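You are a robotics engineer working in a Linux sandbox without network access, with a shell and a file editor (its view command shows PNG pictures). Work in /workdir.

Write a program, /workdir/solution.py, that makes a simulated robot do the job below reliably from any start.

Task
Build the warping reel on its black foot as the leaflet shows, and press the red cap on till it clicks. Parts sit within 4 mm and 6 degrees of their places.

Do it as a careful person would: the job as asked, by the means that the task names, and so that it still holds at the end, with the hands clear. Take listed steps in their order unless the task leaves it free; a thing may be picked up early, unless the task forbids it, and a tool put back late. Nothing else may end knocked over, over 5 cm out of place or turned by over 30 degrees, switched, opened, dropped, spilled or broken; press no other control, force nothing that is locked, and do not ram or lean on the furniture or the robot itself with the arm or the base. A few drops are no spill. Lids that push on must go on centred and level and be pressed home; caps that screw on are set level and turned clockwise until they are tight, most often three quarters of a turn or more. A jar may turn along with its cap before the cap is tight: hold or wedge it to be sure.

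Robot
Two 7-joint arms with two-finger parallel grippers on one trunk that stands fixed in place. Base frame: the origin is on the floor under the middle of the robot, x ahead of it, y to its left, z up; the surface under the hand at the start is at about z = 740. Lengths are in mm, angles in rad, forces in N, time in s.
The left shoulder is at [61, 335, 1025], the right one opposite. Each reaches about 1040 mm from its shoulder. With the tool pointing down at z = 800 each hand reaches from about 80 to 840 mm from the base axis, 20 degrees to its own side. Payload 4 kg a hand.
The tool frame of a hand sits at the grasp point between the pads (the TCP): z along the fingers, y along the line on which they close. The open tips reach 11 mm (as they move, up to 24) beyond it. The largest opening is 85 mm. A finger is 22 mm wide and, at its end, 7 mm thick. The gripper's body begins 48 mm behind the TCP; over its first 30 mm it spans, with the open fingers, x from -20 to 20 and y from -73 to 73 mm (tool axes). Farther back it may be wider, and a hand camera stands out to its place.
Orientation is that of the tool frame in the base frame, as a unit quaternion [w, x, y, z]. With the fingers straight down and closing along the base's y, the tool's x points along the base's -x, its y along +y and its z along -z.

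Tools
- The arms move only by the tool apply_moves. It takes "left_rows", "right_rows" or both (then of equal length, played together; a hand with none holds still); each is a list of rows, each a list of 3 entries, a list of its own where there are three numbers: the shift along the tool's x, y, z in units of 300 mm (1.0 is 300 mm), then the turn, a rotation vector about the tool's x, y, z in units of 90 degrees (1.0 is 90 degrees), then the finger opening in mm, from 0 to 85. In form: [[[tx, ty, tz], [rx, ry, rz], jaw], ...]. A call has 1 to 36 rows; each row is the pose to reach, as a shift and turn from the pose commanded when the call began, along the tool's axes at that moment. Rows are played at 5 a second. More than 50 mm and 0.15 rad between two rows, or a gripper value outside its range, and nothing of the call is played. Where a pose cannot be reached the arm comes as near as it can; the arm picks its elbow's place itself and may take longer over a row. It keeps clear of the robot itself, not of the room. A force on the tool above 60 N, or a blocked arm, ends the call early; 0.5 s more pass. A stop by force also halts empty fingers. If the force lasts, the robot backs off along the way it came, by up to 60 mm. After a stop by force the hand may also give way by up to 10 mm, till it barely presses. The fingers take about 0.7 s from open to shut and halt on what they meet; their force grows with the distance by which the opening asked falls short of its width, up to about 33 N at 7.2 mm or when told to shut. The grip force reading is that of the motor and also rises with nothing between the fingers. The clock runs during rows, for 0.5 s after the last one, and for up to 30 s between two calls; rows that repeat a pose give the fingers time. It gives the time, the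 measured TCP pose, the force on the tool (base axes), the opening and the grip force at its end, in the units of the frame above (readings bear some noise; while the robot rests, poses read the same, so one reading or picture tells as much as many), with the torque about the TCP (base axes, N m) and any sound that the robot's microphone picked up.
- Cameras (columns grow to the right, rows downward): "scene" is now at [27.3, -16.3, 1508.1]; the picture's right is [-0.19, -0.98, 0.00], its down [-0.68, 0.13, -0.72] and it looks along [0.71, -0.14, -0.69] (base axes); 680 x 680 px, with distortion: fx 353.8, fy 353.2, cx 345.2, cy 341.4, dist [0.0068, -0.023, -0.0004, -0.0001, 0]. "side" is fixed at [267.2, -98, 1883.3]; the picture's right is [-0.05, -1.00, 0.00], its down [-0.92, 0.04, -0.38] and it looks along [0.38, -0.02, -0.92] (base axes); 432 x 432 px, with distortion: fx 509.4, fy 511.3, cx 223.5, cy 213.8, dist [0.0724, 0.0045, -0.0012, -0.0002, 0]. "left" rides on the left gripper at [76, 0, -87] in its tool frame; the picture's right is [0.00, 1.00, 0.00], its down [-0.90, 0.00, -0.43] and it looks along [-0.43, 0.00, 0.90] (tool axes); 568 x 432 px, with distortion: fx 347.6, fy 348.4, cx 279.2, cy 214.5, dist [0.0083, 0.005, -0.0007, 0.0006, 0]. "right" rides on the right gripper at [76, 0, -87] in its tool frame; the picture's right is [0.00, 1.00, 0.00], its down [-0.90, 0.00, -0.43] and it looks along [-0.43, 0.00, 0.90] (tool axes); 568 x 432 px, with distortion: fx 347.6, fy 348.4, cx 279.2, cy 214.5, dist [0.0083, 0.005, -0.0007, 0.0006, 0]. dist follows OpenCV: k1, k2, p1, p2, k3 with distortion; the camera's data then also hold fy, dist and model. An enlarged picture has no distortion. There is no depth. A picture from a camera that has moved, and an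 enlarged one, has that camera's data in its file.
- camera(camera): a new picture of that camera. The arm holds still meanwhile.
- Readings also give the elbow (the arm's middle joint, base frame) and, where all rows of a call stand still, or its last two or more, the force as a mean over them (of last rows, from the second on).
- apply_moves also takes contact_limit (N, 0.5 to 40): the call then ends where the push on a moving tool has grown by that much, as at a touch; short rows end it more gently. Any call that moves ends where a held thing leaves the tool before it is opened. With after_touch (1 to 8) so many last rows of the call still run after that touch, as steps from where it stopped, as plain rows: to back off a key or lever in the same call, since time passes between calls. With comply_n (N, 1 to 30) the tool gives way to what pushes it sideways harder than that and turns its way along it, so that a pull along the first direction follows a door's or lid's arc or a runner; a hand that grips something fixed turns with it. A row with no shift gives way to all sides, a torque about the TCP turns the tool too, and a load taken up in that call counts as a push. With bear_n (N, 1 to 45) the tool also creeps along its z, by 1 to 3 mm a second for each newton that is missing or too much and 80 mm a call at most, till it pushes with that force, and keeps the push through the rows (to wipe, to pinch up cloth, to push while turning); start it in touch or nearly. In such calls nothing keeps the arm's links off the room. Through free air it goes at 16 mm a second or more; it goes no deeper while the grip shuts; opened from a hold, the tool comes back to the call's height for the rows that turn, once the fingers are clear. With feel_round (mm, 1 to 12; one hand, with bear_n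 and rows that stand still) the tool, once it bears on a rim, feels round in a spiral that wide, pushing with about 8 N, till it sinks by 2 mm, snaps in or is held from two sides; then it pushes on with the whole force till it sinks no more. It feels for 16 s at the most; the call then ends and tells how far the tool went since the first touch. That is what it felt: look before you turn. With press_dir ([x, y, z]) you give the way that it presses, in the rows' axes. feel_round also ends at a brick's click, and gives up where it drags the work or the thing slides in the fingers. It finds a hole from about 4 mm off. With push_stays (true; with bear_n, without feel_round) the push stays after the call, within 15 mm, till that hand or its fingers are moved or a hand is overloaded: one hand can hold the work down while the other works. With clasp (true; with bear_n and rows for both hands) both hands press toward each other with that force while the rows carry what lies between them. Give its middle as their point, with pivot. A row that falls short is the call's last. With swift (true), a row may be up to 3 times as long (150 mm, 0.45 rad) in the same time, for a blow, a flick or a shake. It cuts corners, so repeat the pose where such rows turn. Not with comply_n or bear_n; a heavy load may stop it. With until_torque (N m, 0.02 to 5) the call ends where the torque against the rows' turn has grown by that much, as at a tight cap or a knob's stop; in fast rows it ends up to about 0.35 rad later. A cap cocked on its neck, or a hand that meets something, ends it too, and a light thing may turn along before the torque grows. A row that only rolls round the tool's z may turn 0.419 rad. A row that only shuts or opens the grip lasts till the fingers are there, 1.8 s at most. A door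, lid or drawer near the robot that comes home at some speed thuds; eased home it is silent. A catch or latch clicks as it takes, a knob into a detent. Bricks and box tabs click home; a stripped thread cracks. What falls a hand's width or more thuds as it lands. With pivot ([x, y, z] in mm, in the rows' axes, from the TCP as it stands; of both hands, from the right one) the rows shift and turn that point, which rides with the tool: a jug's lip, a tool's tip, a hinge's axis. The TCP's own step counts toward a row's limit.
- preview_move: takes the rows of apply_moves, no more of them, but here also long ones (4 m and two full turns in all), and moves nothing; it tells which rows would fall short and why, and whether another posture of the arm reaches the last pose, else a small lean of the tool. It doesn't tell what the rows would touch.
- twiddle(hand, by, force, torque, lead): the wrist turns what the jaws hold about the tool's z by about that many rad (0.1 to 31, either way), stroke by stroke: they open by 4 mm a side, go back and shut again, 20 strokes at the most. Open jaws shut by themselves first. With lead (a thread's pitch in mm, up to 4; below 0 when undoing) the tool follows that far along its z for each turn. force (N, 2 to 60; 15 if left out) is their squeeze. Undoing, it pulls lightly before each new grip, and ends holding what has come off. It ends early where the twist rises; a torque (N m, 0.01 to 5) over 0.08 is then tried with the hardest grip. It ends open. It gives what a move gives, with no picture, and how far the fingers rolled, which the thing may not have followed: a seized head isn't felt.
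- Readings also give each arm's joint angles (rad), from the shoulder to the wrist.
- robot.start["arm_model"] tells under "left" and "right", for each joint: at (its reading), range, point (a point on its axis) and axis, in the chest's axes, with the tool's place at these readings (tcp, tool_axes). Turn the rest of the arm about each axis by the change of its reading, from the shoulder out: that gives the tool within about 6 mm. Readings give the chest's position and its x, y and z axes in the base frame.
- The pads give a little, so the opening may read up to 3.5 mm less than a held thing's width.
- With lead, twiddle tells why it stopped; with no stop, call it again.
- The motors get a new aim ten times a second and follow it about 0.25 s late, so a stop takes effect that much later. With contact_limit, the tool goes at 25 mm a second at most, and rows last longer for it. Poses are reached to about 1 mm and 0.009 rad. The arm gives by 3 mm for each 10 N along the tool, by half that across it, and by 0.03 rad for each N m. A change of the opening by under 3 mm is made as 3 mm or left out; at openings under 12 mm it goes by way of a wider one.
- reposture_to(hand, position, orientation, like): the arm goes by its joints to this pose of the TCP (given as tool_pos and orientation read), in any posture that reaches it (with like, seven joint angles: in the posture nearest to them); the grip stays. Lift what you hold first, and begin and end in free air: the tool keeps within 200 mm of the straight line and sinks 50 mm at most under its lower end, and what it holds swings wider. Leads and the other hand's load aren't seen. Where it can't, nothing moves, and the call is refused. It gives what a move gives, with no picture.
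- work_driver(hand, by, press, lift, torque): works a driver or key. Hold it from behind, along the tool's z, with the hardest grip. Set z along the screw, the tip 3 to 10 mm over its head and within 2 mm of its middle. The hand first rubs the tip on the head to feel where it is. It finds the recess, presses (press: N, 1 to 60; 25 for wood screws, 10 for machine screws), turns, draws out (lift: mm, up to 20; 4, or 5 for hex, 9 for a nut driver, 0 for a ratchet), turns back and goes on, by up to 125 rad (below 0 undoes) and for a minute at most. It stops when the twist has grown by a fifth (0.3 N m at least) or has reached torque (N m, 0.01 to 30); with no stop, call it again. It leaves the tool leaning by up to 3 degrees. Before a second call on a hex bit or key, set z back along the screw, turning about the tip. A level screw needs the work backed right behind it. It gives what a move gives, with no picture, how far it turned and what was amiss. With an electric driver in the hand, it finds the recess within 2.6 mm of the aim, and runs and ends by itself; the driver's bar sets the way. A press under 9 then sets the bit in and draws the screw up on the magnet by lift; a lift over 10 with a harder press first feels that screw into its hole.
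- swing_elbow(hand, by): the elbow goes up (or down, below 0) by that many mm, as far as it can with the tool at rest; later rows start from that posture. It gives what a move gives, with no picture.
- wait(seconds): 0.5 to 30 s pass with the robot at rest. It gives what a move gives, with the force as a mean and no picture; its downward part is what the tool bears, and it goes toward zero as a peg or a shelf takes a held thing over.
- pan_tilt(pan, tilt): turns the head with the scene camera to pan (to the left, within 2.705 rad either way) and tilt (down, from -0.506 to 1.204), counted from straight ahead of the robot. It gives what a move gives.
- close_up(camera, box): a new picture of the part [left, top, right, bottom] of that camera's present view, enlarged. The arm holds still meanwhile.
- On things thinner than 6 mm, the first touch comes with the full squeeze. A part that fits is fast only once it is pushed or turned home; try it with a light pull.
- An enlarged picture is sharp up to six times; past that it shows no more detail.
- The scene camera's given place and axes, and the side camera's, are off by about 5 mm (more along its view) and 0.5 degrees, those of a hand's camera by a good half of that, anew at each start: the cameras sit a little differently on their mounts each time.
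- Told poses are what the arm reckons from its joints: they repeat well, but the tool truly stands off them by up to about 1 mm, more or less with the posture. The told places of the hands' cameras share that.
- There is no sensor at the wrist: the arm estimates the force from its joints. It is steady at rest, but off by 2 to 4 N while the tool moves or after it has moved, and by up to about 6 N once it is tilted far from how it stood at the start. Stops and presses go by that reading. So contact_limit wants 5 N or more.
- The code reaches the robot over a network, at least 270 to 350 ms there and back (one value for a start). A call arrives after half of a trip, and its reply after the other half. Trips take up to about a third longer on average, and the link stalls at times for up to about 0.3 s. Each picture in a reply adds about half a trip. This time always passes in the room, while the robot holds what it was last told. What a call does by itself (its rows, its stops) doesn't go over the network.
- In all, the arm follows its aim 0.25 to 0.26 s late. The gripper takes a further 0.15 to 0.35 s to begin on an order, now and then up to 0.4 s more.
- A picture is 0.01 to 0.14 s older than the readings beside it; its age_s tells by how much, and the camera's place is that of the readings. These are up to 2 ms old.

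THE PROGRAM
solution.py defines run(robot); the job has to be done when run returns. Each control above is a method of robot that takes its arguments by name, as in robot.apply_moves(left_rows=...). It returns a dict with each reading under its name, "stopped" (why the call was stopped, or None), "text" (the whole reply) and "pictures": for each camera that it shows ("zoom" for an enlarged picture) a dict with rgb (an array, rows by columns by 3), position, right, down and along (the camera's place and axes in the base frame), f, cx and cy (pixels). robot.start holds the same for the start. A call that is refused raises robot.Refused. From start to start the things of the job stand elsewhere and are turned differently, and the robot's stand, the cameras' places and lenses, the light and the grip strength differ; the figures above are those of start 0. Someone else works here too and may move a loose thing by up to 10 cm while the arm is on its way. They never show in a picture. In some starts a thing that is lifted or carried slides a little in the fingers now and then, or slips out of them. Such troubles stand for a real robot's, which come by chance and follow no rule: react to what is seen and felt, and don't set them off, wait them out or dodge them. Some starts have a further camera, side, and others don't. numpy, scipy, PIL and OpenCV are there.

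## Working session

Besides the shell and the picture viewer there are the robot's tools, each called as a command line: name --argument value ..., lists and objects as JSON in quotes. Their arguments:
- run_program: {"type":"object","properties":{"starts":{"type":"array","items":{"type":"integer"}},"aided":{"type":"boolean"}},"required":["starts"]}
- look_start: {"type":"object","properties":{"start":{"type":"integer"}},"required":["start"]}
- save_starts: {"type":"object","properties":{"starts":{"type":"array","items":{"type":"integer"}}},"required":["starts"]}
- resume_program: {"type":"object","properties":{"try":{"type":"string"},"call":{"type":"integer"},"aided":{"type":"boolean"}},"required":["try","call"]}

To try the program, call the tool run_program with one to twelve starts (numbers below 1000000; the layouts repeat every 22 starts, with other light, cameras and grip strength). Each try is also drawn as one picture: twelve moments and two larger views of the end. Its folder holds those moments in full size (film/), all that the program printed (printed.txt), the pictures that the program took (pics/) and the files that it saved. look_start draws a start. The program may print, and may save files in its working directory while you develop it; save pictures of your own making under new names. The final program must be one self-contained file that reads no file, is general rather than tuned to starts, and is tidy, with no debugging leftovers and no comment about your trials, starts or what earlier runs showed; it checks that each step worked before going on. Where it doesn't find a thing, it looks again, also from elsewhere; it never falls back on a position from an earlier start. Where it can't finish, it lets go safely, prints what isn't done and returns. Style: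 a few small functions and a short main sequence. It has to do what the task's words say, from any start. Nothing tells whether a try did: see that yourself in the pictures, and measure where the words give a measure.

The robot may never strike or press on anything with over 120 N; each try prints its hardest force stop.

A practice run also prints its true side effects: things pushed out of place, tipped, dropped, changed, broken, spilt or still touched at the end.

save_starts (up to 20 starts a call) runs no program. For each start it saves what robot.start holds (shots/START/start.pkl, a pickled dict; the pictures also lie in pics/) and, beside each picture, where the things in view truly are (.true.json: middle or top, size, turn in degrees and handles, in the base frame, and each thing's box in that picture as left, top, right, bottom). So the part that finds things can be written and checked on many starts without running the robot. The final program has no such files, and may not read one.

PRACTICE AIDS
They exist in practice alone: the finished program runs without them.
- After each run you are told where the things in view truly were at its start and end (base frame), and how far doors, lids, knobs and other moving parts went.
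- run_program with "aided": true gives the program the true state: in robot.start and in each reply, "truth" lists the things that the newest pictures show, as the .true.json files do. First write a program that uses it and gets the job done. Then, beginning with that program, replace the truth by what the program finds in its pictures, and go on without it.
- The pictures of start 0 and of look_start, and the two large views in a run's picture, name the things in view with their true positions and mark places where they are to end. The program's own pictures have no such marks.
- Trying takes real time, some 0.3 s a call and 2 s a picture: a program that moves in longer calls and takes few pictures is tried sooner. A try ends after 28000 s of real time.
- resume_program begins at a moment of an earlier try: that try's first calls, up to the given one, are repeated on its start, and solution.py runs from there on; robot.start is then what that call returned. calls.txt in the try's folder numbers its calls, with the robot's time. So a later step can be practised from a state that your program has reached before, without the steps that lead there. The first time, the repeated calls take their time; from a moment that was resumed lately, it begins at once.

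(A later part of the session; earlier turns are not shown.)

```bash
cd /workdir; cat dev/p3_find.py dev/p4_hand.py
```

```text
# ---------------------------------------------------------------- finding things in pictures

LEAST_SCORE = {RING: 0.52, ARM: 0.63, STAVE: 0.52}


def flat_map(view, mask, z, centre, half, cell):
    """A mask laid out on a level plane round a centre (rows along x), and the place of each cell."""
    xs, ys = (np.arange(-h, h + 1, cell) + c for h, c in zip(half, centre))
    places = np.dstack([*np.meshgrid(xs, ys, indexing="ij"), np.full((len(xs), len(ys)), z)])
    return view.sample(mask, view.pixels(places)), places


def blobs(mask):
    """The mask's patches as arrays of (column, row), the largest first."""
    _, labels, stats, _ = cv2.connectedComponentsWithStats((mask > 0.5).astype(np.uint8))
    order = 1 + np.argsort(-stats[1:, cv2.CC_STAT_AREA])
    return [np.argwhere(labels == k)[:, ::-1] for k in order[:25] if stats[k, cv2.CC_STAT_AREA] > 12]


def unexplained(view, colour, known):
    """The table's pixels of a colour, but for those of known things of that colour and of the leaflet."""
    mask = view.colours[colour] * view.table
    cover = np.zeros(mask.shape, np.uint8)
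    for thing in known:
        for piece in thing.shape.pieces if thing.shape.colour in (colour, "") else ():
            outline = cv2.convexHull(np.clip(view.pixels(carry(thing.pose, piece)), -9000, 9000).astype(np.int32))
            cv2.fillConvexPoly(cover, outline, 1)
    return mask * (cv2.dilate(cover, np.ones((5, 5), np.uint8)) == 0)


def places_of(view, mask, z):
    """Where the mask's pixels lie on a level, as far as that is within the robot's range."""
    places = view.on_level(np.argwhere(mask > 0.5)[:, ::-1], z)
    return places[(np.abs(places[:, :2] - (650, 0)) < (420, 800)).all(1)]


def table_outline(view):
    """The corners of the green table top."""
    green, places = flat_map(view, view.colours["green"], TABLE_Z, (650, 0), (450, 900), 4)
    patches = blobs(cv2.erode(green, np.ones((3, 3), np.uint8)))
    cells = np.vstack([patch for patch in patches if len(patch) > len(patches[0]) / 20])
    corners = cv2.convexHull(places[cells[:, 1], cells[:, 0], :2].astype(np.float32))[:, 0]
    return np.c_[corners, np.full(len(corners), TABLE_Z)]


def dark_discs(view, centre, half):
    """Places round a centre where the foot may stand: round, largely dark patches with green round them."""
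    dark, places = flat_map(view, view.colours["grey"], TABLE_Z + 13, centre, np.add(half, 100), 3)
    green = flat_map(view, view.colours["green"], TABLE_Z + 13, centre, np.add(half, 100), 3)[0]
    radius = np.hypot(*np.mgrid[-34:35, -34:35]) * 3.0
    inside, around = (ring / ring.sum() for ring in (radius < 76, (radius > 82) & (radius < 96)))
    match = (cv2.filter2D(1 - green, -1, inside) ** 3 * cv2.filter2D(green, -1, around)
             * np.sqrt(np.abs(cv2.filter2D(dark, -1, inside))) * (np.abs(places[..., :2] - centre) < half).all(2))
    return [pose[:3, 3] - 13 * UP for pose in peaks(places.reshape(-1, 3), np.zeros(1), [match.ravel()], 50, 30, 0.2)]


def foot_places(view, foot):
    """Where the foot stood, and then the places nearby that it may have been moved to."""
    return [foot.at.copy(), *dark_discs(view, foot.at[:2], (130, 130))[:4]]


def find_foot(view):
    guesses = [Thing(FOOT, frame(place)) for place in dark_discs(view, (650, 0), (330, 550))]
    foot, score = best_of(guesses, [view], [], (5, 5, 0, 0, 0, 0), 12) if guesses else (None, 0)
    return foot if score > 0.42 else None


def find_leaflet(view, foot):
    """The leaflet, from the long pale strip that its lower edge makes on the table behind the foot."""
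    pale = np.maximum(view.colours["white"], unexplained(view, "grey", [foot])) * view.table
    strips = best_bars([view], [cv2.morphologyEx(pale, cv2.MORPH_CLOSE, np.ones((5, 5)))], [], TABLE_Z, 420, 30, 0.35)
    guesses = [Thing(LEAFLET, frame(strip[:3, 3]) @ turn(z=wrapped(bearing(strip[:3, 1]), 180)) @ shift(-15))
               for strip in strips]
    guesses = [guess for guess in guesses if carry(inv(guess.pose), foot.at)[0] < -60][:4]
    return best_of(guesses, [view], [foot], (5, 5, 0, 0, 0, 3), 20)[0] if guesses else None


def best_bars(views, masks, known, z, length, width, least):
    """Where bars of this size lie on a level, as far as the views' masks tell: their poses, the clearest first."""
    cell = max(2.0, length / 130, width / 40)
    covered = np.vstack([places_of(view, mask, z) for view, mask in zip(views, masks)])
    if len(covered) < 70:
        return []
    centre, half = (covered.min(0) + covered.max(0))[:2] / 2, np.ptp(covered, axis=0)[:2] / 2 + 60
    votes, voters = 0.004, 0.01
    for view, mask in zip(views, masks):
        flat, places = flat_map(view, mask, z, centre, half, cell)
        seen = view.shows(places.reshape(-1, 3), known).reshape(flat.shape)
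        votes, voters = votes + flat * seen, voters + seen
    level = (votes / voters).astype(np.float32)
    count = int((np.hypot(length, width) / 2 + 16) / cell)
    x, y = np.mgrid[-count:count + 1, -count:count + 1] * cell
    yaws, matches = np.arange(-90, 90, 2.5), []
    for yaw in np.radians(yaws):
        along, across = np.abs(x * np.cos(yaw) + y * np.sin(yaw)), np.abs(y * np.cos(yaw) - x * np.sin(yaw))
        bar = (along < length / 2) & (across < width / 2)
        rim = (along < length / 2 + 14) & (across < width / 2 + 12) & ~bar
        kernel = (bar / bar.sum() - 0.5 * rim / rim.sum()).astype(np.float32)
        matches.append(cv2.filter2D(level, -1, kernel, borderType=cv2.BORDER_CONSTANT))
    return peaks(places.reshape(-1, 3), yaws, np.reshape(matches, (len(yaws), -1)), length, width, least)


def peaks(places, yaws, matches, length, width, least):
    """The poses of the best matches, given for each yaw and place, that don't overlap one another."""
    yaw_at, match, poses = yaws[np.argmax(matches, 0)], np.max(matches, 0), []
    while match.max() > least and len(poses) < 8:
        poses.append(frame(places[match.argmax()]) @ turn(z=yaw_at[match.argmax()]))
        match[(np.abs(carry(inv(poses[-1]), places))[:, :2] < (length * 0.6, width)).all(1)] = 0
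    return poses


def fit_lying(shape, bar, attitudes, views, others):
    """An arm or stave along a bar that was seen on a level; either end may rest on something higher."""
    half, eye = shape.corners.max(), np.mean([view.eye for view in views], axis=0)
    slack = (4, 4, 4, 2, 2, 3) if len(views) > 1 else (4, 4, 0, 0, 0, 3)
    best, most = None, 0.0
    for rises in [(0, 0), (15, 0), (0, 15), (15, 15), (32, 0), (0, 32), (55, 0), (0, 55), (40, 40)]:
        ends = carry(bar, [(-half, 0, 0), (half, 0, 0)])
        ends += (eye - ends) * np.array(rises)[:, None] / (eye[2] - ends[:, 2:])
        along = unit(ends[1] - ends[0])
        level = frame(ends.mean(0)) @ turn(z=bearing(along)) @ turn(y=-np.degrees(np.arcsin(along[2])))
        guesses = [Thing(shape, level @ attitude) for attitude in attitudes]
        for guess in guesses:
            search([guess], views, others, 8, 3)
            slide(guess, views, others, 100)
        thing, score = best_of(guesses, views, others, slack, 2)
        best, most = (thing, score) if score > most else (best, most)
        if most > 0.7 or len(views) == 1:
            break
    least = LEAST_SCORE[shape] - 0.1 * (len(views) == 1)
    return best if most > least and colour_share(best, views, others) > 0.5 else None


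def spot_arms(views, known):
    masks = [unexplained(view, "orange", known) for view in views]
    bars = [bar @ shift(z=-6) for bar in best_bars(views, masks, known, TABLE_Z + 21, 260, 28, 0.45)]
    attitudes, arms = [shift(z=2 * (roll % 180 > 0)) @ turn(x=roll) for roll in (0, 180, 90, 270)], []
    for k, bar in enumerate(bars):
        others = known + arms + [Thing(ARM, later @ shift(z=-2)) for later in bars[k + 1:]]
        arm = fit_lying(ARM, bar, attitudes, views, others)
        arms += [arm] if arm and all(other.gap([arm.at]) > 4 for other in arms) else []
    return arms


def spot_lying_staves(views, known):
    """Staves are as pale as the boards that they may lie on, so they are looked for by their outlines."""
    view, staves = views[0], []
    wood = unexplained(view, "tan", [thing for thing in known if thing.shape is not RACK])
    places = places_of(view, cv2.morphologyEx(wood, cv2.MORPH_OPEN, np.ones((3, 3))), TABLE_Z + 12)
    places = np.unique(np.round(places / 4), axis=0) * 4
    if len(places) < 20:
        return []
    middle, yaws = view.on_level(np.array(wood.shape[::-1]) / 2, TABLE_Z + 12), np.arange(0, 180, 5)
    moves, blur = [frame(place - middle) for place in places], blur_for(3, middle, [view])
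    matches = [edge_scores([Thing(STAVE, frame(middle) @ turn(z=yaw) @ turn(y=90))], [view], [], moves, blur)
               for yaw in yaws]
    for bar in peaks(places, yaws, matches, 120, 14, 0.3):
        staves.append(fit_lying(STAVE, bar, [turn(y=90)], views, known))
    staves = sorted(filter(None, staves), key=lambda stave: -likeness([stave], views, known))
    return [stave for k, stave in enumerate(staves) if all(other.gap([stave.at]) > 4 for other in staves[:k])]


def round_places(views, shape, known, area):
    """The places of patches of the shape's colour that are about as large as it is, in all the views."""
    def rays(view):
        for patch in blobs(unexplained(view, shape.colour, known)):
            distance = norm(view.on_level(patch.mean(0), TABLE_Z + 11) - view.eye)
            if 0.2 < len(patch) * (distance / view.f) ** 2 / area < 2.2:
                yield view.rays(patch.mean(0))

    places = []
    for bundle in product(*(list(islice(rays(view), 4)) for view in views)):
        across = [np.eye(3) - np.outer(ray, ray) for ray in bundle]
        level = 1e-4 * np.outer(UP, UP)
        place = np.linalg.solve(sum(across) + level, sum(plane @ view.eye for plane, view in zip(across, views))
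                                + level @ UP * (TABLE_Z + 11))
        if -15 < place[2] - TABLE_Z < 220 and norm(across[0] @ (place - views[0].eye)) < 8:
            places.append(place)
    return places


def spot_ring(views, known):
    """The ring; in bright light its patch may merge with a board in one of the views."""
    slack = (4, 4, 5, 10, 10, 0) if len(views) > 1 else (4, 4, 0, 0, 0, 0)
    places = round_places(views, RING, known, 2300)
    places += [place for view in views if len(views) > 1 for place in round_places([view], RING, known, 2300)]
    if not places:
        return []
    ring, score = best_of([Thing(RING, frame(place)) for place in places], views, known, slack, 14)
    if len(views) > 1:
        leans = [(0, 0)] + list(product((10, 25), range(0, 360, 90)))
        ring, score = best_of(leaning(RING, ring.at, leans), views, known, slack, 2)
    return [ring] if score > 0.45 and colour_share(ring, views, known) > 0.45 else []


def spot_cap(views, known):
    """The cap; it may lie any way up, so many attitudes are tried."""
    places = round_places(views, CAP, known, 420)
    if not places or len(views) == 1:
        return [Thing(CAP, frame(place)) for place in places[:1]]
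    leans = [(0, 0), (180, 0)] + [(tilt, heading) for tilt, step in ((25, 60), (50, 40), (88, 20), (150, 60))
                                  for heading in range(0, 360, step)]
    guesses = leaning(CAP, places[0], leans)
    guesses.sort(key=lambda cap: -edge_scores([cap], views, known, [np.eye(4)], blur_for(1.5, cap.at, views))[0])
    cap, score = best_of(guesses[:10], views, known, (2, 2, 2, 20, 20, 20), 2)
    return [cap] if score > 0.4 and colour_share(cap, views, known) > 0.5 else []


def leaning(shape, place, leans):
    return [Thing(shape, frame(place) @ turn(z=heading) @ turn(y=tilt)) for tilt, heading in leans]


def spot_on_seat(shape, seat, views, known):
    """The part that sits on this seat. An arm may instead rest higher on the axle, or have sunk to the lower cross."""
    def doubles(arm):
        return any(other.shape is ARM and abs(arm.at[2] - other.at[2]) < 12
                   and abs(arm.pose[:3, 0] @ other.pose[:3, 0]) > 0.5 for other in known)

    levels = {seat[2, 3], seat[2, 3] + 17, TABLE_Z + LOWER_CROSS + 18} if shape is ARM else [seat[2, 3]]
    guesses = [Thing(shape, shift(z=level - seat[2, 3]) @ seat) for level in levels]
    if shape is STAVE:
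        guesses += [Thing(shape, turn(*3 * lean, about=seat[:3, 3] - 69 * UP) @ seat) for lean in circle(1, 0, 0, 6)[:, :3]]
    for guess in guesses if shape is ARM else ():
        search([guess], views, known, 0, 90)
    part, score = best_of(guesses, views, known, (2, 2, 4, 2, 2, 3 * (shape is ARM)), 4,
                          lambda parts, *seen: 0 if shape is ARM and doubles(parts[0]) else likeness(parts, *seen))
    return [part] if score > LEAST_SCORE[shape] and colour_share(part, views, known) > 0.4 else []


def rack_score(racks, views, others):
    """Like the edge score, with something added for staves that stand in the rack's holes."""
    staves = [Thing(STAVE, racks[0].pose @ shift(*hole)) for hole in RACK_HOLES]
    return edge_score(racks, views, others) + edge_scores(staves, views, [*racks, *others], [np.eye(4)], 2.0)[0] / 3


def find_rack(view, known):
    """The stave rack: a pale wooden plate with a block on it."""
    wood = cv2.morphologyEx(unexplained(view, "tan", known), cv2.MORPH_OPEN, np.ones((3, 3)))
    plates = best_bars([view], [wood], known, TABLE_Z + 6, 210, 160, 0.45)[:3]
    guesses = [Thing(RACK, plate @ shift(z=-6) @ turn(z=yaw)) for plate in plates for yaw in (0, 90, 180, 270)]
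    if not guesses:
        return None
    for guess in guesses:
        search([guess], [view], known, 20, 12)
    rack, score = best_of(guesses, [view], known, (4, 4, 0, 0, 0, 3), 4, rack_score)
    return rack if score > 0.55 else None


def staves_in(rack, views, known):
    """The staves that stand in the rack."""
    staves = [Thing(STAVE, rack.pose @ shift(*hole)) for hole in RACK_HOLES]
    for stave in sorted(staves, key=lambda stave: norm(stave.at - views[0].eye)):
        others = known + [other for other in staves if other is not stave]
        if not refit(stave, views, others, 0, (1, 1, 1, 1, 1, 0), 0.45) or colour_share(stave, views, others) < 0.6:
            staves.remove(stave)
    return staves


# ---------------------------------------------------------------- the hands

class Trouble(Exception):
    """A step went wrong, and has to be tried afresh."""


class Slipped(Trouble):
    """A part has left the fingers."""


def width_across(shape, tool):
    """How wide a part is between the fingers, given the tool's pose in the part's own axes."""
    return {RING: 54, STAVE: 18, CAP: 22}.get(shape) or (26 if abs(tool[1, 1]) > 0.7 else 18)


class Linkage:
    """The joints of an arm. It follows rows with the least turn of its joints, so its posture can be foreseen."""

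    def __init__(self, model, chest):
        self.zero, self.ends = np.array(model["at"]), np.array(model["range"])
        self.points, self.axes = carry(chest, model["point"]), unit(np.array(model["axis"])) @ chest[:3, :3].T
< truncated lines 280-283 >
...ool's pose, a point on each joint's axis, and how each joint moves the tool."""
        turns = Rotation.from_rotvec(self.axes * (joints - self.zero)[:, None]).as_matrix()
        steps = [frame(point - axes @ point, axes) for point, axes in zip(self.points, turns)]
        links = np.array(list(accumulate(steps, np.matmul)))
        tool, axes = links[-1] @ self.tool, np.einsum("kij,kj->ki", links[:, :3, :3], self.axes)
        points = np.einsum("kij,kj->ki", links[:, :3, :3], self.points) + links[:, :3, 3]
        return tool, points, np.hstack([np.cross(axes, tool[:3, 3] - points) / 300, axes])

    def leeway(self, joints, poses, sway):
        """At each of these poses, how far (in rad) the joints are from their ends and the elbow from hanging low.

        `sway` first moves the elbow aside, to allow for what can't be foreseen.
        """
        joints, leeway = joints + sway * np.linalg.svd(self.place(joints)[2].T)[2][-1], []
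        for pose in poses:
            for _ in range(2):
                tool, points, slope = self.place(joints)
                miss = np.r_[(pose - tool)[:3, 3] / 300, np.radians(turn_of(pose @ inv(tool)))]
                joints += slope @ np.linalg.solve(slope.T @ slope + 0.001 * np.eye(6), miss)
            upper_arm, reach = points[[3, 5]] - points[1]
            droop = np.radians(angle_between(np.cross(reach, upper_arm), np.cross(reach, UP)))
            room = np.minimum(joints - self.ends[:, 0], self.ends[:, 1] - joints) * (1, 1, 1, 5, 1, 3, 1)
            leeway.append(min(room.min(), 1.7 - droop))
        return np.array(leeway)


class Hand:
    """One arm with its gripper and its camera. Both hands share the newest readings."""

    def __init__(self, robot, name, readings):
        self.robot, self.name, self.readings = robot, name, readings
        self.side = 1 if name == "left" else -1
        chest = frame(readings["chest position"], np.transpose(readings["chest axes"]))
        self.linkage = Linkage(robot.start["arm_model"][name], chest)
        self.shoulder = self.linkage.points[1]
        self.aim, self.opening = self.pose, 85.0
        self.correction = np.eye(4)
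        self.held, self.grip, self.heard = None, None, set()
        self.rest = shift(400, 560 * self.side, 1030) @ pointing(30 * self.side, 15)

    @property
    def pose(self):
        w, x, y, z = self.readings[self.name + "_orientation"]
        return frame(self.readings[self.name + "_tool_pos"], Rotation.from_quat([x, y, z, w]).as_matrix())

    @property
    def width(self):
        return self.readings[self.name + "_gripper_width"]

    @property
    def joints(self):
        return np.array(self.readings[self.name + "_joint angles"])

    def note(self, reply):
        self.readings.update(reply)
        self.heard |= {sound for sound in ("snap", "click") if sound in reply["text"]}
        if self.held:
            self.held.pose = self.pose @ self.grip
        return reply

    def play(self, poses, **options):
        """Plays the poses as rows; tells whether they ran to the end."""
        rows = []
        for pose in poses:
            way = inv(self.aim) @ pose
            rows.append([list(way[:3, 3] / 300), list(turn_of(way) / 90), float(self.opening)])
        reply = self.note(self.robot.apply_moves(**{self.name + "_rows": rows}, **options))
        miss = inv(poses[-1]) @ self.pose
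        arrived = not reply["stopped"] and norm(miss[:3, 3]) < 5 and norm(turn_of(miss)) < 3
        if arrived and "bear_n" not in options:
            self.aim = poses[-1]
        else:
            self.aim = frame(self.pose[:3, 3], poses[-1][:3, :3]) if norm(turn_of(miss)) < 1 else self.pose
        if self.held and (self.width < width_across(self.held.shape, inv(self.grip)) - 5
                          or "left the tool" in str(reply["stopped"])):
            part, self.held = self.held, None
            raise Slipped(f"the {part.shape.name} slipped out of the fingers")
        return arrived

    def move(self, *targets, step=45.0, pause=0):
        """Moves straight from pose to pose, starting and ending softly; tells whether it got there."""
        poses = []
        for start, end in zip((self.aim, *targets), targets):
            way = inv(start) @ end
            count = int(np.ceil(1.57 * max(norm(way[:3, 3]) / step, norm(turn_of(way)) / 8) - 0.01))
            poses += [between(start, end, (1 - np.cos(np.pi * (k + 1) / count)) / 2) for k in range(count)]
            poses += [end] * (count > 0 and end is not targets[-1])
        poses += [targets[-1]] * pause
        return all(self.play(poses[k:k + 36]) for k in range(0, len(poses), 36))

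    def feel_to(self, target, force, speed=25.0):
        """Moves toward a pose till the push grows by a force; tells whether the way was free."""
        count = int(np.ceil(span(self.aim, target) / (speed / 5) + 0.01))
        poses = [between(self.aim, target, (k + 1) / count) for k in range(count)]
        return all(self.play(poses[k:k + 36], contact_limit=force) for k in range(0, count, 36))

    def feel(self, way, force, speed=25.0):
        return self.feel_to(frame(way) @ self.aim, force, speed)

    def press(self, force, **options):
        """Pushes straight down with a force."""
        self.play([self.aim] * 6, bear_n=force, press_dir=list(-self.aim[2, :3]), **options)

    def settle(self, target, within=0.35):
        """Corrects what the arm's joints leave over, till the measured pose is the target."""
        for gain in (1.0, 0.8, 0.7, 0.7, 0.6):
            miss = inv(self.pose) @ target
            if norm(miss[:3, 3]) < within and norm(turn_of(miss)) < 0.4:
                return
            self.play([between(self.aim, self.aim @ miss, gain)] * 2)

    def set_fingers(self, opening):
        self.opening = opening
        self.play([self.aim] * 3)

    def facing(self, pose):
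        """How far the tool is rolled from having its camera away from the shoulder."""
        return wrapped(heading_of(pose) - self.outward(pose[:3, 3] - WRIST_BEHIND * pose[:3, 2]))

    def reaches(self, pose, spare=17.0):
        """Whether the arm, with its elbow up, gets to a pose with some reach to spare."""
        wrist = pose[:3, 3] - WRIST_BEHIND * pose[:3, 2] - self.shoulder
        length = norm(wrist)
        if not 260 + spare < length < UPPER_ARM + FOREARM - spare or wrist[0] < 140:
            return False
        along = (length ** 2 + FOREARM ** 2 - UPPER_ARM ** 2) / (2 * length)
        forearm = along * unit(wrist) - np.sqrt(FOREARM ** 2 - along ** 2) * unit(UP - wrist * wrist[2] / length ** 2)
        return angle_between(forearm, pose[:3, 2]) < 120 - spare / 2 and abs(self.facing(pose)) < 160 - spare

    def outward(self, point):
        """The heading from the shoulder to a point."""
        return bearing(point - self.shoulder)

    def solids(self, pose, opening=None):
        """The hand at a pose with what it holds, or empty with a given opening."""
        if opening is not None:
            return hand_at(pose, opening)
        if self.held:
            return [*hand_at(pose, self.width), Thing(self.held.shape, pose @ self.grip)]
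        return hand_at(pose, self.opening)

    def clearance(self, pose, things, opening=None):
        """The least distance of the hand at a pose, and of what it holds, from the things and the table."""
        return min(min(solid.clearance(things), solid.lowest() - TABLE_Z) for solid in self.solids(pose, opening))

    def at_height(self, pose, height):
        """The pose with its lowest point this high over the table, drawn in as far as the arm's reach requires."""
        rise = TABLE_Z + height - min(solid.lowest() for solid in self.solids(pose))
        pose = shift(z=rise if self.held else max(rise, 0)) @ pose
        inward = unit((self.shoulder - pose[:3, 3] + WRIST_BEHIND * pose[:3, 2]) * (1, 1, 0))
        drawn = (frame(inward * way) @ pose for way in range(0, 200, 10))
        return next((near for near in drawn if self.reaches(near)), pose)

    def ways(self, target, things):
        """The ways to the target that keep clear of the things: high with an empty hand, and low with a load."""
        start = self.aim
        ends = [(pose, self.clearance(pose, things)) for pose in (start, target)]

        def free(*poses):
            for a, b in zip(poses, poses[1:]):
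                count = int(np.ceil(span(a, b) / 14))
                for k in sorted(range(1, count + 1), key=lambda k: -(k & -k)):
                    pose = between(a, b, k / count)
                    margin = min(16, *(gap - 1.5 + 0.04 * span(end, pose) for end, gap in ends))
                    if not (self.reaches(pose, 6) or span(start, pose) < 60) or self.clearance(pose, things) < margin:
                        return False
            return True

        def way_out(pose, height):
            steps = [pose @ shift(z=-way) for way in (0, 50, 110)]
            steps += [aside(pose, swing, way) for way in (50, 100, 160) for swing in (180, 135, -135, 90, -90, 0)]
            ways = ([pose, step, self.at_height(step, height)] for step in steps)
            return next((way for way in ways if free(*way)), None)

        if span(start, target) < 260 and free(start, target):
            yield [target]
        for height in (55, 90, 130, 175, 220, 270) if self.held else (225, 270, 180, 130):
            if (leave := way_out(start, height)) and (arrive := way_out(target, height)):
                yield from (leave[1:] + via + arrive[::-1] for via in self.detours(leave[-1], arrive[-1], height)
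                            if free(leave[-1], *via, arrive[-1]))

    def detours(self, start, end, height):
        """Poses to pass between two others, so that the wrist can go round its straight position on either side."""
        def held(pose, swing=0, tilt=12):
            return self.at_height(frame(pose[:3, 3]) @ pointing(self.outward(pose[:3, 3]) + swing, tilt), height)

        middle = between(start, end, 0.5)
        yield from ([], [held(middle)], [held(start), held(end)])
        for swing in (45, -45):
            yield from ([held(middle, swing, 35)], [held(start, swing, 40), held(start, swing, 10), held(end)])

    def ease(self, poses):
        """The least leeway of the arm on a way, less what it lacks at the start, or else that at the end."""
        steps = [between(a, b, share) for a, b in zip([self.aim, *poses], poses)
                 for share in np.linspace(0, 1, 2 + int(span(a, b) / 20))]
        leeway = np.min([self.linkage.leeway(self.joints, steps, sway) for sway in (-0.25, 0.25)], axis=0)
        return min(leeway.min() + max(0.45 - leeway[0], 0), leeway[-1])

    def easiest(self, target, things, onward):
        """The first way that leaves the arm in a good posture, also for the poses that follow, or else the best."""
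        best, most = None, -np.inf
        for way in islice(self.ways(target, things), 18):
            ease = self.ease([*way, *onward])
            best, most = (way, ease) if ease > most + 0.05 else (best, most)
            if most > 0.35:
                break
        if best is None:
            raise Trouble(f"there is no free way for the {self.name} hand")
        return best, most

    def travel(self, target, things, onward=(), pause=0):
        """Goes to the target. An empty hand whose arm is wound up first rises high and unwinds it."""
        way, ease = self.easiest(target, things, onward)
        if ease < 0.1 and not self.held:
            self.move(*next(self.ways(self.at_height(self.aim, 380), things), [self.aim]))
            self.straighten()
            way, ease = self.easiest(target, things, onward)
            if ease < -0.1:
                raise Trouble(f"the {self.name} arm would run out of travel")
        if not self.move(*way, step=32 if self.held else 48, pause=pause):
            raise Trouble(f"the {self.name} hand was held up on its way")

    def straighten(self):
        """Goes to the rest pose by the joints, with the elbow up and the wrist unwound."""
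        x, y, z, w = Rotation.from_matrix(self.rest[:3, :3]).as_quat()
        posture = [-0.6, 0.1, 0.0, 1.9, 0.0, 0.9, 0.1]
        if np.abs(self.joints - posture).max() > 0.45 and self.pose[2, 3] > TABLE_Z + 280:
            with suppress(self.robot.Refused):
                self.note(self.robot.reposture_to(hand=self.name, position=list(self.rest[:3, 3]),
                                                  orientation=[w, x, y, z], like=posture))
                self.aim = self.pose

    def park(self, things):
        if span(self.aim, self.rest) > 20:
            self.travel(self.rest, things)
            self.straighten()

    def camera_pose(self, pose):
        return pose @ CAMERA_MOUNT @ self.correction

    def view(self, points=None):
        """A picture from the hand's camera: whole, or enlarged to show some points."""
        whole = self.robot.start["pictures"][self.name]
        part = points is not None and zoom_box(whole, self.camera_pose(self.pose), points)
        if part and part[2] - part[0] < 0.9 * whole["rgb"].shape[1]:
            picture = self.robot.close_up(camera=self.name, box=part)["pictures"]["zoom"]
        else:
            picture = self.robot.camera(camera=self.name)["pictures"][self.name]
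        return View(picture, self.correction, hand_at(self.pose, self.width))

    def viewpoints(self, point, things, distances, tilts=(28, 40, 15, 55), swing=0.0, sidestep=0.0):
        """A pose from which the camera sees the point, or two that step aside by a share of the distance, or none."""
        for distance, tilt, off in product(distances, tilts, (0, 25, -25, 50, -50, 80, -80)):
            pose = pointing(self.outward(point) + swing + off, tilt)
            camera = self.camera_pose(pose)
            pose[:3, 3] = point - camera[:3, 3] - distance * unit(camera[:3, 2] - 0.1 * camera[:3, 1])
            stands = [pose @ shift(y=y * distance) for y in {-sidestep, sidestep}]
            if all(self.reaches(stand) and self.clearance(stand, things) > 20 and not any(
                    thing.hides(np.array([point]), self.camera_pose(stand)[:3, 3], 6)[0] for thing in things
                    if thing.gap([point]) > 8) for stand in stands):
                return sorted(stands, key=lambda stand: norm(stand[:3, 3] - self.aim[:3, 3]))
        return []


def zoom_box(picture, camera_pose, points):
    """The part of a camera's picture that shows these points."""
    size, local = np.array(picture["rgb"].shape[1::-1]), carry(inv(camera_pose), points)
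    pixels = picture["f"] * local[:, :2] / np.maximum(local[:, 2:], 1) + (picture["cx"], picture["cy"])
    half = size / 2 * np.clip((np.ptp(pixels, axis=0) / size).max(), 1 / 6, 1)
    middle = np.clip((pixels.min(0) + pixels.max(0)) / 2, half, size - half)
    return [int(round(value)) for value in (*(middle - half), *(middle + half))]
```

```bash
cd /workdir; cat dev/p5_grip.py dev/p6_bench.py
```

```text
# ---------------------------------------------------------------- choosing grips

HOVER = 42.0
BEST_TILT = {RING: 55, ARM: 35, STAVE: 28, CAP: 20}
TILTS = (-35, -28, -20, -8, 8, 20, 28, 35, 42, 48, 52, 55, 58)


def level_frame(thing):
    """The thing's pose, turned by quarter turns so that its z points most nearly up."""
    pose = thing.pose if thing.shape is ARM else thing.pose @ turn(z=bearing(thing.pose[2]))
    quarters = [turn(x, y) for x, y in ((0, 0), (180, 0), (90, 0), (-90, 0), (0, 90), (0, -90))]
    return max((pose @ quarter for quarter in quarters), key=lambda level: level[2, 2])


def low_grip(tilt, width, height, depth):
    """The tool's pose round a spot: the pads' lowest corner at a height, and their middle at a depth over it."""
    pose, slope = pointing(0, tilt), np.tan(np.radians(abs(tilt)))
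    ahead = (min(depth / slope, 22 * np.hypot(1, slope) - depth * slope) - depth * slope) / 2 * np.sign(tilt)
    corner = carry(pose, (-11 * np.sign(tilt), 0, tip_reach(width)))
    return frame((-ahead, 0, height) - corner) @ pose


def grips(thing):
    """The ways to take a part as it lies, each as a cost and the tool's pose in the part's own axes."""
    level = inv(thing.pose) @ level_frame(thing)
    on_end = thing.shape is not ARM and abs(level[2, 2]) > 0.9
    for heading in range(0, 360, 15 if on_end else 90):
        side = level @ turn(z=heading)
        length, width, height = np.abs(carry(inv(side), thing.shape.corners)).max(0)
        if width > 30 or (thing.shape is not ARM and abs(side[2, 1]) > 0.5):
            continue
        if height > 30:
            yield from ((0, side @ shift(z=height - 32) @ pointing(0, tilt) @ shift(z=-6)) for tilt in TILTS)
            continue
        backs = {ARM: ((0, 46), (1.5, 58), (3, 72), (5, 98)), STAVE: ((0, 44), (0, -44), (3, 0))}.get(
            thing.shape, ((0, 0),) if on_end else ((0, 0), (1, 3), (1, -3), (3, 6), (3, -6)))
        for tilt, (cost, back), lift in product(TILTS, backs, (0, 1, 2, 3) if on_end else (0, 2)):
            tool = low_grip(tilt, 2 * width, min(0.275 * height, 2.2) + lift - height, min(height, 8))
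            yield cost + 1.2 * lift, side @ shift(-back) @ tool


def variants(shape, pose):
    """All the poses that look the same as this one."""
    flips = [pose, pose @ turn(x=180)] if shape in (RING, STAVE) else [pose]
    return [flip @ turn(z=spin) for flip in flips for spin in range(0, 360, 180 if shape is ARM else 15)]


def tilt_of(tool):
    """How far the fingers are tilted from straight down toward the camera's side."""
    return np.degrees(np.arctan2(tool[2, 0], -tool[2, 2]))


def awkwardness(hand, pose, rise):
    """The cost of coming down to a pose: for a rolled wrist, a stretched or cramped arm and slanting jaws."""
    if abs(pose[2, 1]) > 0.4 or not -42 < tilt_of(pose) < 72 or not (
            hand.reaches(pose) and hand.reaches(shift(z=rise + 8) @ pose)):
        return np.inf
    stretch = norm(pose[:3, 3] - WRIST_BEHIND * pose[:3, 2] - hand.shoulder)
    return (hand.facing(pose) / 50) ** 2 + max(stretch - 670, 380 - stretch, 0) / 25 + 4 * abs(pose[2, 1])


def crowding(hand, pose, opening, things, rise):
    """The cost of the things that the open hand passes on its way straight down to a pose."""
    gap = 7.0
    for z in (0, *np.linspace(9, rise, 2 + int(rise / 30))):
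        gap = min(gap, hand.clearance(shift(z=z) @ pose, things, opening) + 6.5 * (z == 0))
        if gap < (7 if z == 0 else 1.5):
            return np.inf
    return 1.5 * (7 - gap)


def cheapest(options, further_cost):
    """Of (cost, option), the least total cost and its option, working out further costs only where needed."""
    least, best = np.inf, None
    for cost, option in sorted(options, key=lambda option: option[0]):
        if cost >= least - 0.3:
            break
        total = cost + further_cost(option)
        least, best = (total, option) if total < least else (least, best)
    return least, best


class Goal:
    """A place to bring a part to: straight down from `rise` over it, with the camera on top if it is a seat."""

    def __init__(self, shape, pose, rise, is_seat):
        self.shape, self.pose, self.rise, self.is_seat = shape, pose, rise, is_seat
        self.variants = np.array(variants(shape, pose))

    def tilt_costs(self, tool):
        """For each variant of the goal, the cost of the tilt that the tool would have there."""
        tools = (self.variants @ tool).transpose(1, 2, 0)
        tilts, level = tilt_of(tools), np.abs(tools[2, 1]) < 0.3
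        if self.is_seat:
            return np.where(level & (tilts > 14) & (tilts < 72), np.abs(tilts - BEST_TILT[self.shape]) / 5, np.inf)
        return np.where(level & (tilts > -42) & (tilts < 62), 0.0, np.inf)

    def best(self, hand, tool, things):
        """The cost of bringing the part here with this grip, and the variant of the goal to take for it."""
        opening = width_across(self.shape, tool) + 10
        options = [(awkwardness(hand, pose @ tool, self.rise), pose)
                   for cost, pose in zip(self.tilt_costs(tool), self.variants)
                   if cost < np.inf and hand.reaches(aside(pose @ tool, 180, 70 * self.is_seat, self.rise))]
        return cheapest(options, lambda pose: crowding(hand, pose @ tool, opening, things, self.rise))


def best_grip(hand, thing, tools, goal, things, balked):
    """The cost and the best of these grips with which the hand can both take the part and bring it to the goal."""
    onward, options = {}, []
    for cost, tool in tools:
        cost += goal.tilt_costs(tool).min()
        if cost < np.inf and all(span(pose, thing.pose @ tool) > 40 for pose in balked):
            options.append((cost + awkwardness(hand, thing.pose @ tool, HOVER), tool))

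    def further_cost(tool):
        alike = tuple(np.round([*tool[2], norm(tool[:2, 3])], 2))
        if alike not in onward:
            onward[alike] = goal.best(hand, tool, things)[0]
        if onward[alike] == np.inf:
            return np.inf
        return onward[alike] + crowding(hand, thing.pose @ tool, width_across(thing.shape, tool) + 13, things, HOVER)

    return cheapest(options, further_cost)


# ---------------------------------------------------------------- the work bench

ORDER = (RING, ARM, ARM, STAVE, STAVE, STAVE, STAVE, ARM, ARM, CAP)


class Bench:
    """What is known of the things on the table, and the looks that keep it up to date."""

    def __init__(self, robot):
        self.robot, readings = robot, dict(robot.start)
        self.left, self.right = self.hands = Hand(robot, "left", readings), Hand(robot, "right", readings)
        self.head_picture = self.overview = self.table = self.foot = self.leaflet = self.rack = None
        self.head_correction = np.eye(4)
        self.built, self.loose, self.balked = [], [], []

    def parts(self, shape):
        return [part for part in self.built if part.shape is shape]

    def fixed(self):
        return [thing for thing in (self.foot, self.leaflet, self.rack, *self.built) if thing]

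    def things(self, but=None):
        return [thing for thing in self.fixed() + self.loose if thing is not but]

    def next_shape(self):
        return ORDER[len(self.built)] if len(self.built) < len(ORDER) else None

    def missing(self, shape):
        """How many parts of this shape are neither on the reel nor known to lie somewhere."""
        return ORDER.count(shape) - sum(part.shape is shape for part in self.built + self.loose)

    def hands_for(self, point):
        return sorted(self.hands, key=lambda hand: norm(point - hand.shoulder))

    def on_axle(self, part):
        """Whether a part is well down the axle, where it would jam if it were simply pulled up."""
        return (part.shape in (RING, ARM) and norm((part.at - self.foot.at)[:2]) < 8
                and part.at[2] < TABLE_Z + UPPER_CROSS - 10)

    def bring_in(self, hand):
        """Gets the other hand out of this one's way."""
        for other in self.hands:
            if other is not hand:
                other.park(self.things())

    def get_ready(self):
        """Gets a first overview, and sets all three cameras right by the foot."""
        self.find_fixtures()
        self.survey()
        for hand in self.hands:
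            self.calibrate(hand)
        measured = self.foot.at.copy()
        self.survey()
        offset, eye = frame(measured - self.foot.at), View(self.head_picture).pose
        if norm(offset[:3, 3]) > 30:
            raise Trouble("the foot is not where it was")
        self.head_correction = inv(eye) @ offset @ eye @ self.head_correction
        self.table = carry(offset, self.table)
        move_all(self.things(), offset)

    def find_fixtures(self):
        """Finds the table, the foot and the leaflet with the head's camera."""
        for hand in self.hands:
            if self.foot is None:
                hand.move(frame(hand.rest[:3, 3], hand.aim[:3, :3]))
                hand.straighten()
            hand.park(self.things())
        for pan, tilt in ((0, 0.85), (0.15, 0.7), (-0.15, 0.95)):
            self.left.note(self.robot.pan_tilt(pan=pan, tilt=tilt))
            self.head_picture = self.robot.camera(camera="scene")["pictures"]["scene"]
            view = View(self.head_picture, self.head_correction)
            self.table, self.foot = table_outline(view), find_foot(view)
            self.leaflet = self.foot and find_leaflet(view.keep_to(self.table), self.foot)
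            if self.leaflet:
                return
        raise Trouble("the foot and the leaflet are not in sight")

    def calibrate(self, hand):
        """Works out how the hand's camera sits on its mount, from looks at the foot."""
        self.bring_in(hand)
        marks, sights = np.array([(0, 0, 12), (0, 0, AXLE_TOP - 8)]), []
        for swing, tilt, distance in ((0, 45, 300), (45, 58, 230), (0, 28, 290), (-45, 58, 230)):
            for pose in hand.viewpoints(self.foot.at + 80 * UP, self.things(), (distance, distance + 40),
                                        (tilt, tilt + 10), swing):
                hand.travel(pose, self.things(), pause=1)
                view = hand.view()
                guesses = [Thing(FOOT, frame(place)) for place in foot_places(view, self.foot)]
                foot = best_of(guesses, [view], [], (5, 5, 5, 0, 0, 0), 12)[0]
                if fit([foot], [view], [], (5, 5, 5, 1, 1, 0)) > 0.5:
                    sights.append((view.pose, carry(inv(view.pose) @ foot.pose, marks)))
                    self.foot.pose = shift(*foot.at[:2], TABLE_Z)
        if len(sights) < 2:
            raise Trouble(f"the {hand.name} hand's camera doesn't see the foot")

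        def misses(values):
            correction, foot = shift(*values[:3]) @ turn(*values[3:6]), shift(*values[6:], TABLE_Z)
            errors = [(carry(inv(pose @ correction) @ foot, marks) - seen) / (0.5, 0.5, 0.8) for pose, seen in sights]
            return np.r_[np.ravel(errors), values[:6] / (2, 2, 3, 0.25, 0.25, 0.25)]

        values = least_squares(misses, np.r_[np.zeros(6), self.foot.at[:2]], loss="soft_l1").x
        if np.abs(misses(values)).max() > 7:
            raise Trouble("the foot has moved between two looks")
        hand.correction = hand.correction @ shift(*values[:3]) @ turn(*values[3:6])
        self.foot.pose = shift(*values[6:], TABLE_Z)

    def survey(self):
        """Looks over the whole table with the head's camera, with both hands out of the way."""
        for hand in self.hands:
            hand.park(self.things())
        corners = box((400, 880), self.foot.at[1] + np.array([-560, 620]), (TABLE_Z,))
        part = zoom_box(self.head_picture, View(self.head_picture).pose, corners)
        picture = self.robot.close_up(camera="scene", box=part)["pictures"]["zoom"]
        self.overview = View(picture, self.head_correction).keep_to(self.table)
        self.follow_reel([self.overview], [], 180)
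        self.scan([self.overview], ARM)
        self.rack = find_rack(self.overview, [thing for thing in self.things(but=self.rack)
                                              if thing.shape is not STAVE or thing in self.built]) or self.rack
        for shape in (RING, CAP, STAVE):
            self.scan([self.overview], shape)

    def inspect(self, point, shape, close):
        """Looks at a place from two sides with a hand's camera, and notes the parts of this shape there."""
        radius = {RING: 75, CAP: 50}.get(shape) if close else None
        distances, sidestep = ((200, 250, 300, 350), 0.4) if radius else ((300, 350, 400), 0.25)
        for hand in self.hands_for(point):
            stands, views = hand.viewpoints(point, self.things(), distances, sidestep=sidestep), []
            for pose in stands:
                self.bring_in(hand)
                hand.travel(pose, self.things())
                views.append(hand.view(radius and ball(point, radius)).keep_to(self.table))
            if views:
                if self.rack:
                    refit(self.rack, views, self.things(but=self.rack), 8, (3, 3, 0, 0, 0, 1), 0.5)
                return self.scan(views, shape, sure=bool(radius) or shape in (ARM, STAVE))

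    def scan(self, views, shape, sure=False):
        """Replaces what is known of the loose parts of this shape by what the views show."""
        found = self.check_seat(views, sure) if shape is self.next_shape() and shape is not CAP else []
        known = [thing for thing in self.things() if thing in self.fixed() or thing.shape is not shape]
        unseen = [old for old in self.loose if old.shape is shape
                  and not all(view.shows(ball(old.at, 12), known).any() for view in views)]
        wanted = ORDER.count(shape) - len(self.parts(shape))
        if shape is STAVE and self.rack:
            found += staves_in(self.rack, views, known + found)
        if len(found) < wanted:
            spot = {ARM: spot_arms, RING: spot_ring, CAP: spot_cap, STAVE: spot_lying_staves}[shape]
            found += spot(views, known + found)
        for thing in found:
            thing.sure, thing.score = sure, likeness([thing], views, known)
        found += [old for old in unseen if all(norm(new.at - old.at) > 22 for new in found + self.parts(shape))]
        found.sort(key=lambda thing: -thing.score)
        self.loose = [thing for thing in self.loose if thing.shape is not shape] + found[:wanted]

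    def check_seat(self, views, sure, seat=None):
        """Looks for the next part at its seat. If it surely sits right it counts to the reel, and else it is given."""
        shape, seat = self.next_shape(), self.seat().pose if seat is None else seat
        found = spot_on_seat(shape, seat, views, self.fixed())
        for part in found if sure else ():
            spin = turn_of(inv(seat) @ part.pose)[2] * (shape is ARM)
            if (abs(part.at[2] - seat[2, 3]) < 5 and angle_between(part.pose[:3, 2], seat[:3, 2]) < 7
                    and (abs(spin) < 20 or not self.parts(ARM))):
                self.built.append(Thing(shape, seat @ turn(z=spin)))
                return []
        return found

    def follow_reel(self, views, others, spin=25):
        """Brings the place of the reel, and the turn of each of its arms, up to date."""
        reel, arms, staves = [self.foot, *self.built], self.parts(ARM), self.parts(STAVE)
        for place in foot_places(views[0], self.foot):
            foot, *built = (Thing(thing.shape, frame(place - self.foot.at) @ thing.pose) for thing in reel)
            if refit(foot, views[:1], others + built, 12, (3, 3, 0, 0, 0, 0), 0.42):
                break
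        else:
            raise Trouble("the foot is not where it was")
        move_all(reel, frame((foot.at - self.foot.at) * (1, 1, 0)))
        if arms:
            search(arms + staves, views[:1], others + [self.foot], 0, spin)
        for side in range(min(len(arms), 2)):
            group = arms[side::2] + staves[2 * side:2 * side + 2]
            fit(group, views, others + [part for part in reel if part not in group], (0, 0, 0, 0, 0, 2))

    def seat(self):
        """Where the next part belongs."""
        shape, arms = self.next_shape(), self.parts(ARM)
        count = len(self.parts(shape))
        if shape is STAVE:
            hole = carry(arms[count // 2].pose, (HOLE_X * (1 - 2 * (count % 2)), 0, 0))
            return Goal(shape, shift(*hole[:2], TABLE_Z + LOWER_CROSS + 69), 25, True)
        level = {RING: BOSS_TOP + 4, CAP: CAP_LEVEL, ARM: LOWER_CROSS if count < 2 else UPPER_CROSS}[shape]
        pose = shift(*self.foot.at[:2], TABLE_Z + level)
        if shape is ARM:
            yaw = bearing(arms[max(count - 2, 0)].pose[:3, 0]) + 90 * (count == 1) if count else self.first_yaw()
            pose = pose @ turn(z=yaw) @ turn(x=180 * (count % 2))
        return Goal(shape, pose, TABLE_Z + AXLE_TOP + 8 - Thing(shape, pose).lowest(), True)

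    def first_yaw(self):
        """The turn for the lower cross that is clear of the leaflet and within the left hand's reach."""
        def cost(yaw):
            poses = [shift(*self.foot.at[:2], TABLE_Z + LOWER_CROSS) @ turn(z=yaw + side) for side in (0, 90)]
            room = min(Thing(ARM, pose).clearance([self.leaflet, *filter(None, [self.rack])]) for pose in poses)
            return (30 - room) / 3 + sum(min(awkwardness(self.left, pose @ shift(-53, 0, 18) @ pointing(0, 42), 176), 50)
                                         for pose in poses)
        return min(range(-110, 0, 5), key=cost)

    def resting_places(self, shape):
        """Where a part can be put down: in the rack, or on the bare table in ways that may lead to a better grip."""
        for hole in RACK_HOLES if shape is STAVE and self.rack else ():
            if Thing(STAVE, self.rack.pose @ shift(*hole)).clearance(self.things(but=self.rack)) > 15:
                yield Goal(shape, self.rack.pose @ shift(*hole), 25, False)
        attitudes = {RING: [turn()], STAVE: [turn(y=90)], CAP: [turn(), turn(y=90)],
                     ARM: [turn(x=180 * (len(self.parts(ARM)) % 2)), turn(y=90)]}[shape]
        spots = sorted(product((470, 530), range(-400, 401, 100)), key=lambda spot: abs(abs(spot[1]) - 240) + spot[0] / 2)
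        for attitude in attitudes:
            yaws = (0,) if attitude[2, 2] > 0.9 and shape is not ARM else (0, 90, 180, 270, 45, 135, 225, 315)
            for yaw, side in product(yaws, (1, -1)):
                poses = (shift(*spot, TABLE_Z - Thing(shape, attitude).lowest()) @ turn(z=yaw) @ attitude
                         for spot in spots if spot[1] * side > 0)
                yield from (Goal(shape, pose, HOVER, False) for pose in islice(filter(
                    lambda pose: self.is_bare(Thing(shape, pose)), poses), 1))

    def is_bare(self, thing):
        """Whether the table is bare under and round a thing."""
        ground = np.vstack([carry(thing.pose, thing.shape.skin) + step for step in ball(0, 30)])
        ground[:, 2] = TABLE_Z
        green = self.overview.sample(self.overview.colours["green"], self.overview.pixels(ground))
        return green.mean() > 0.97 and thing.clearance(self.things()) >= 30
```

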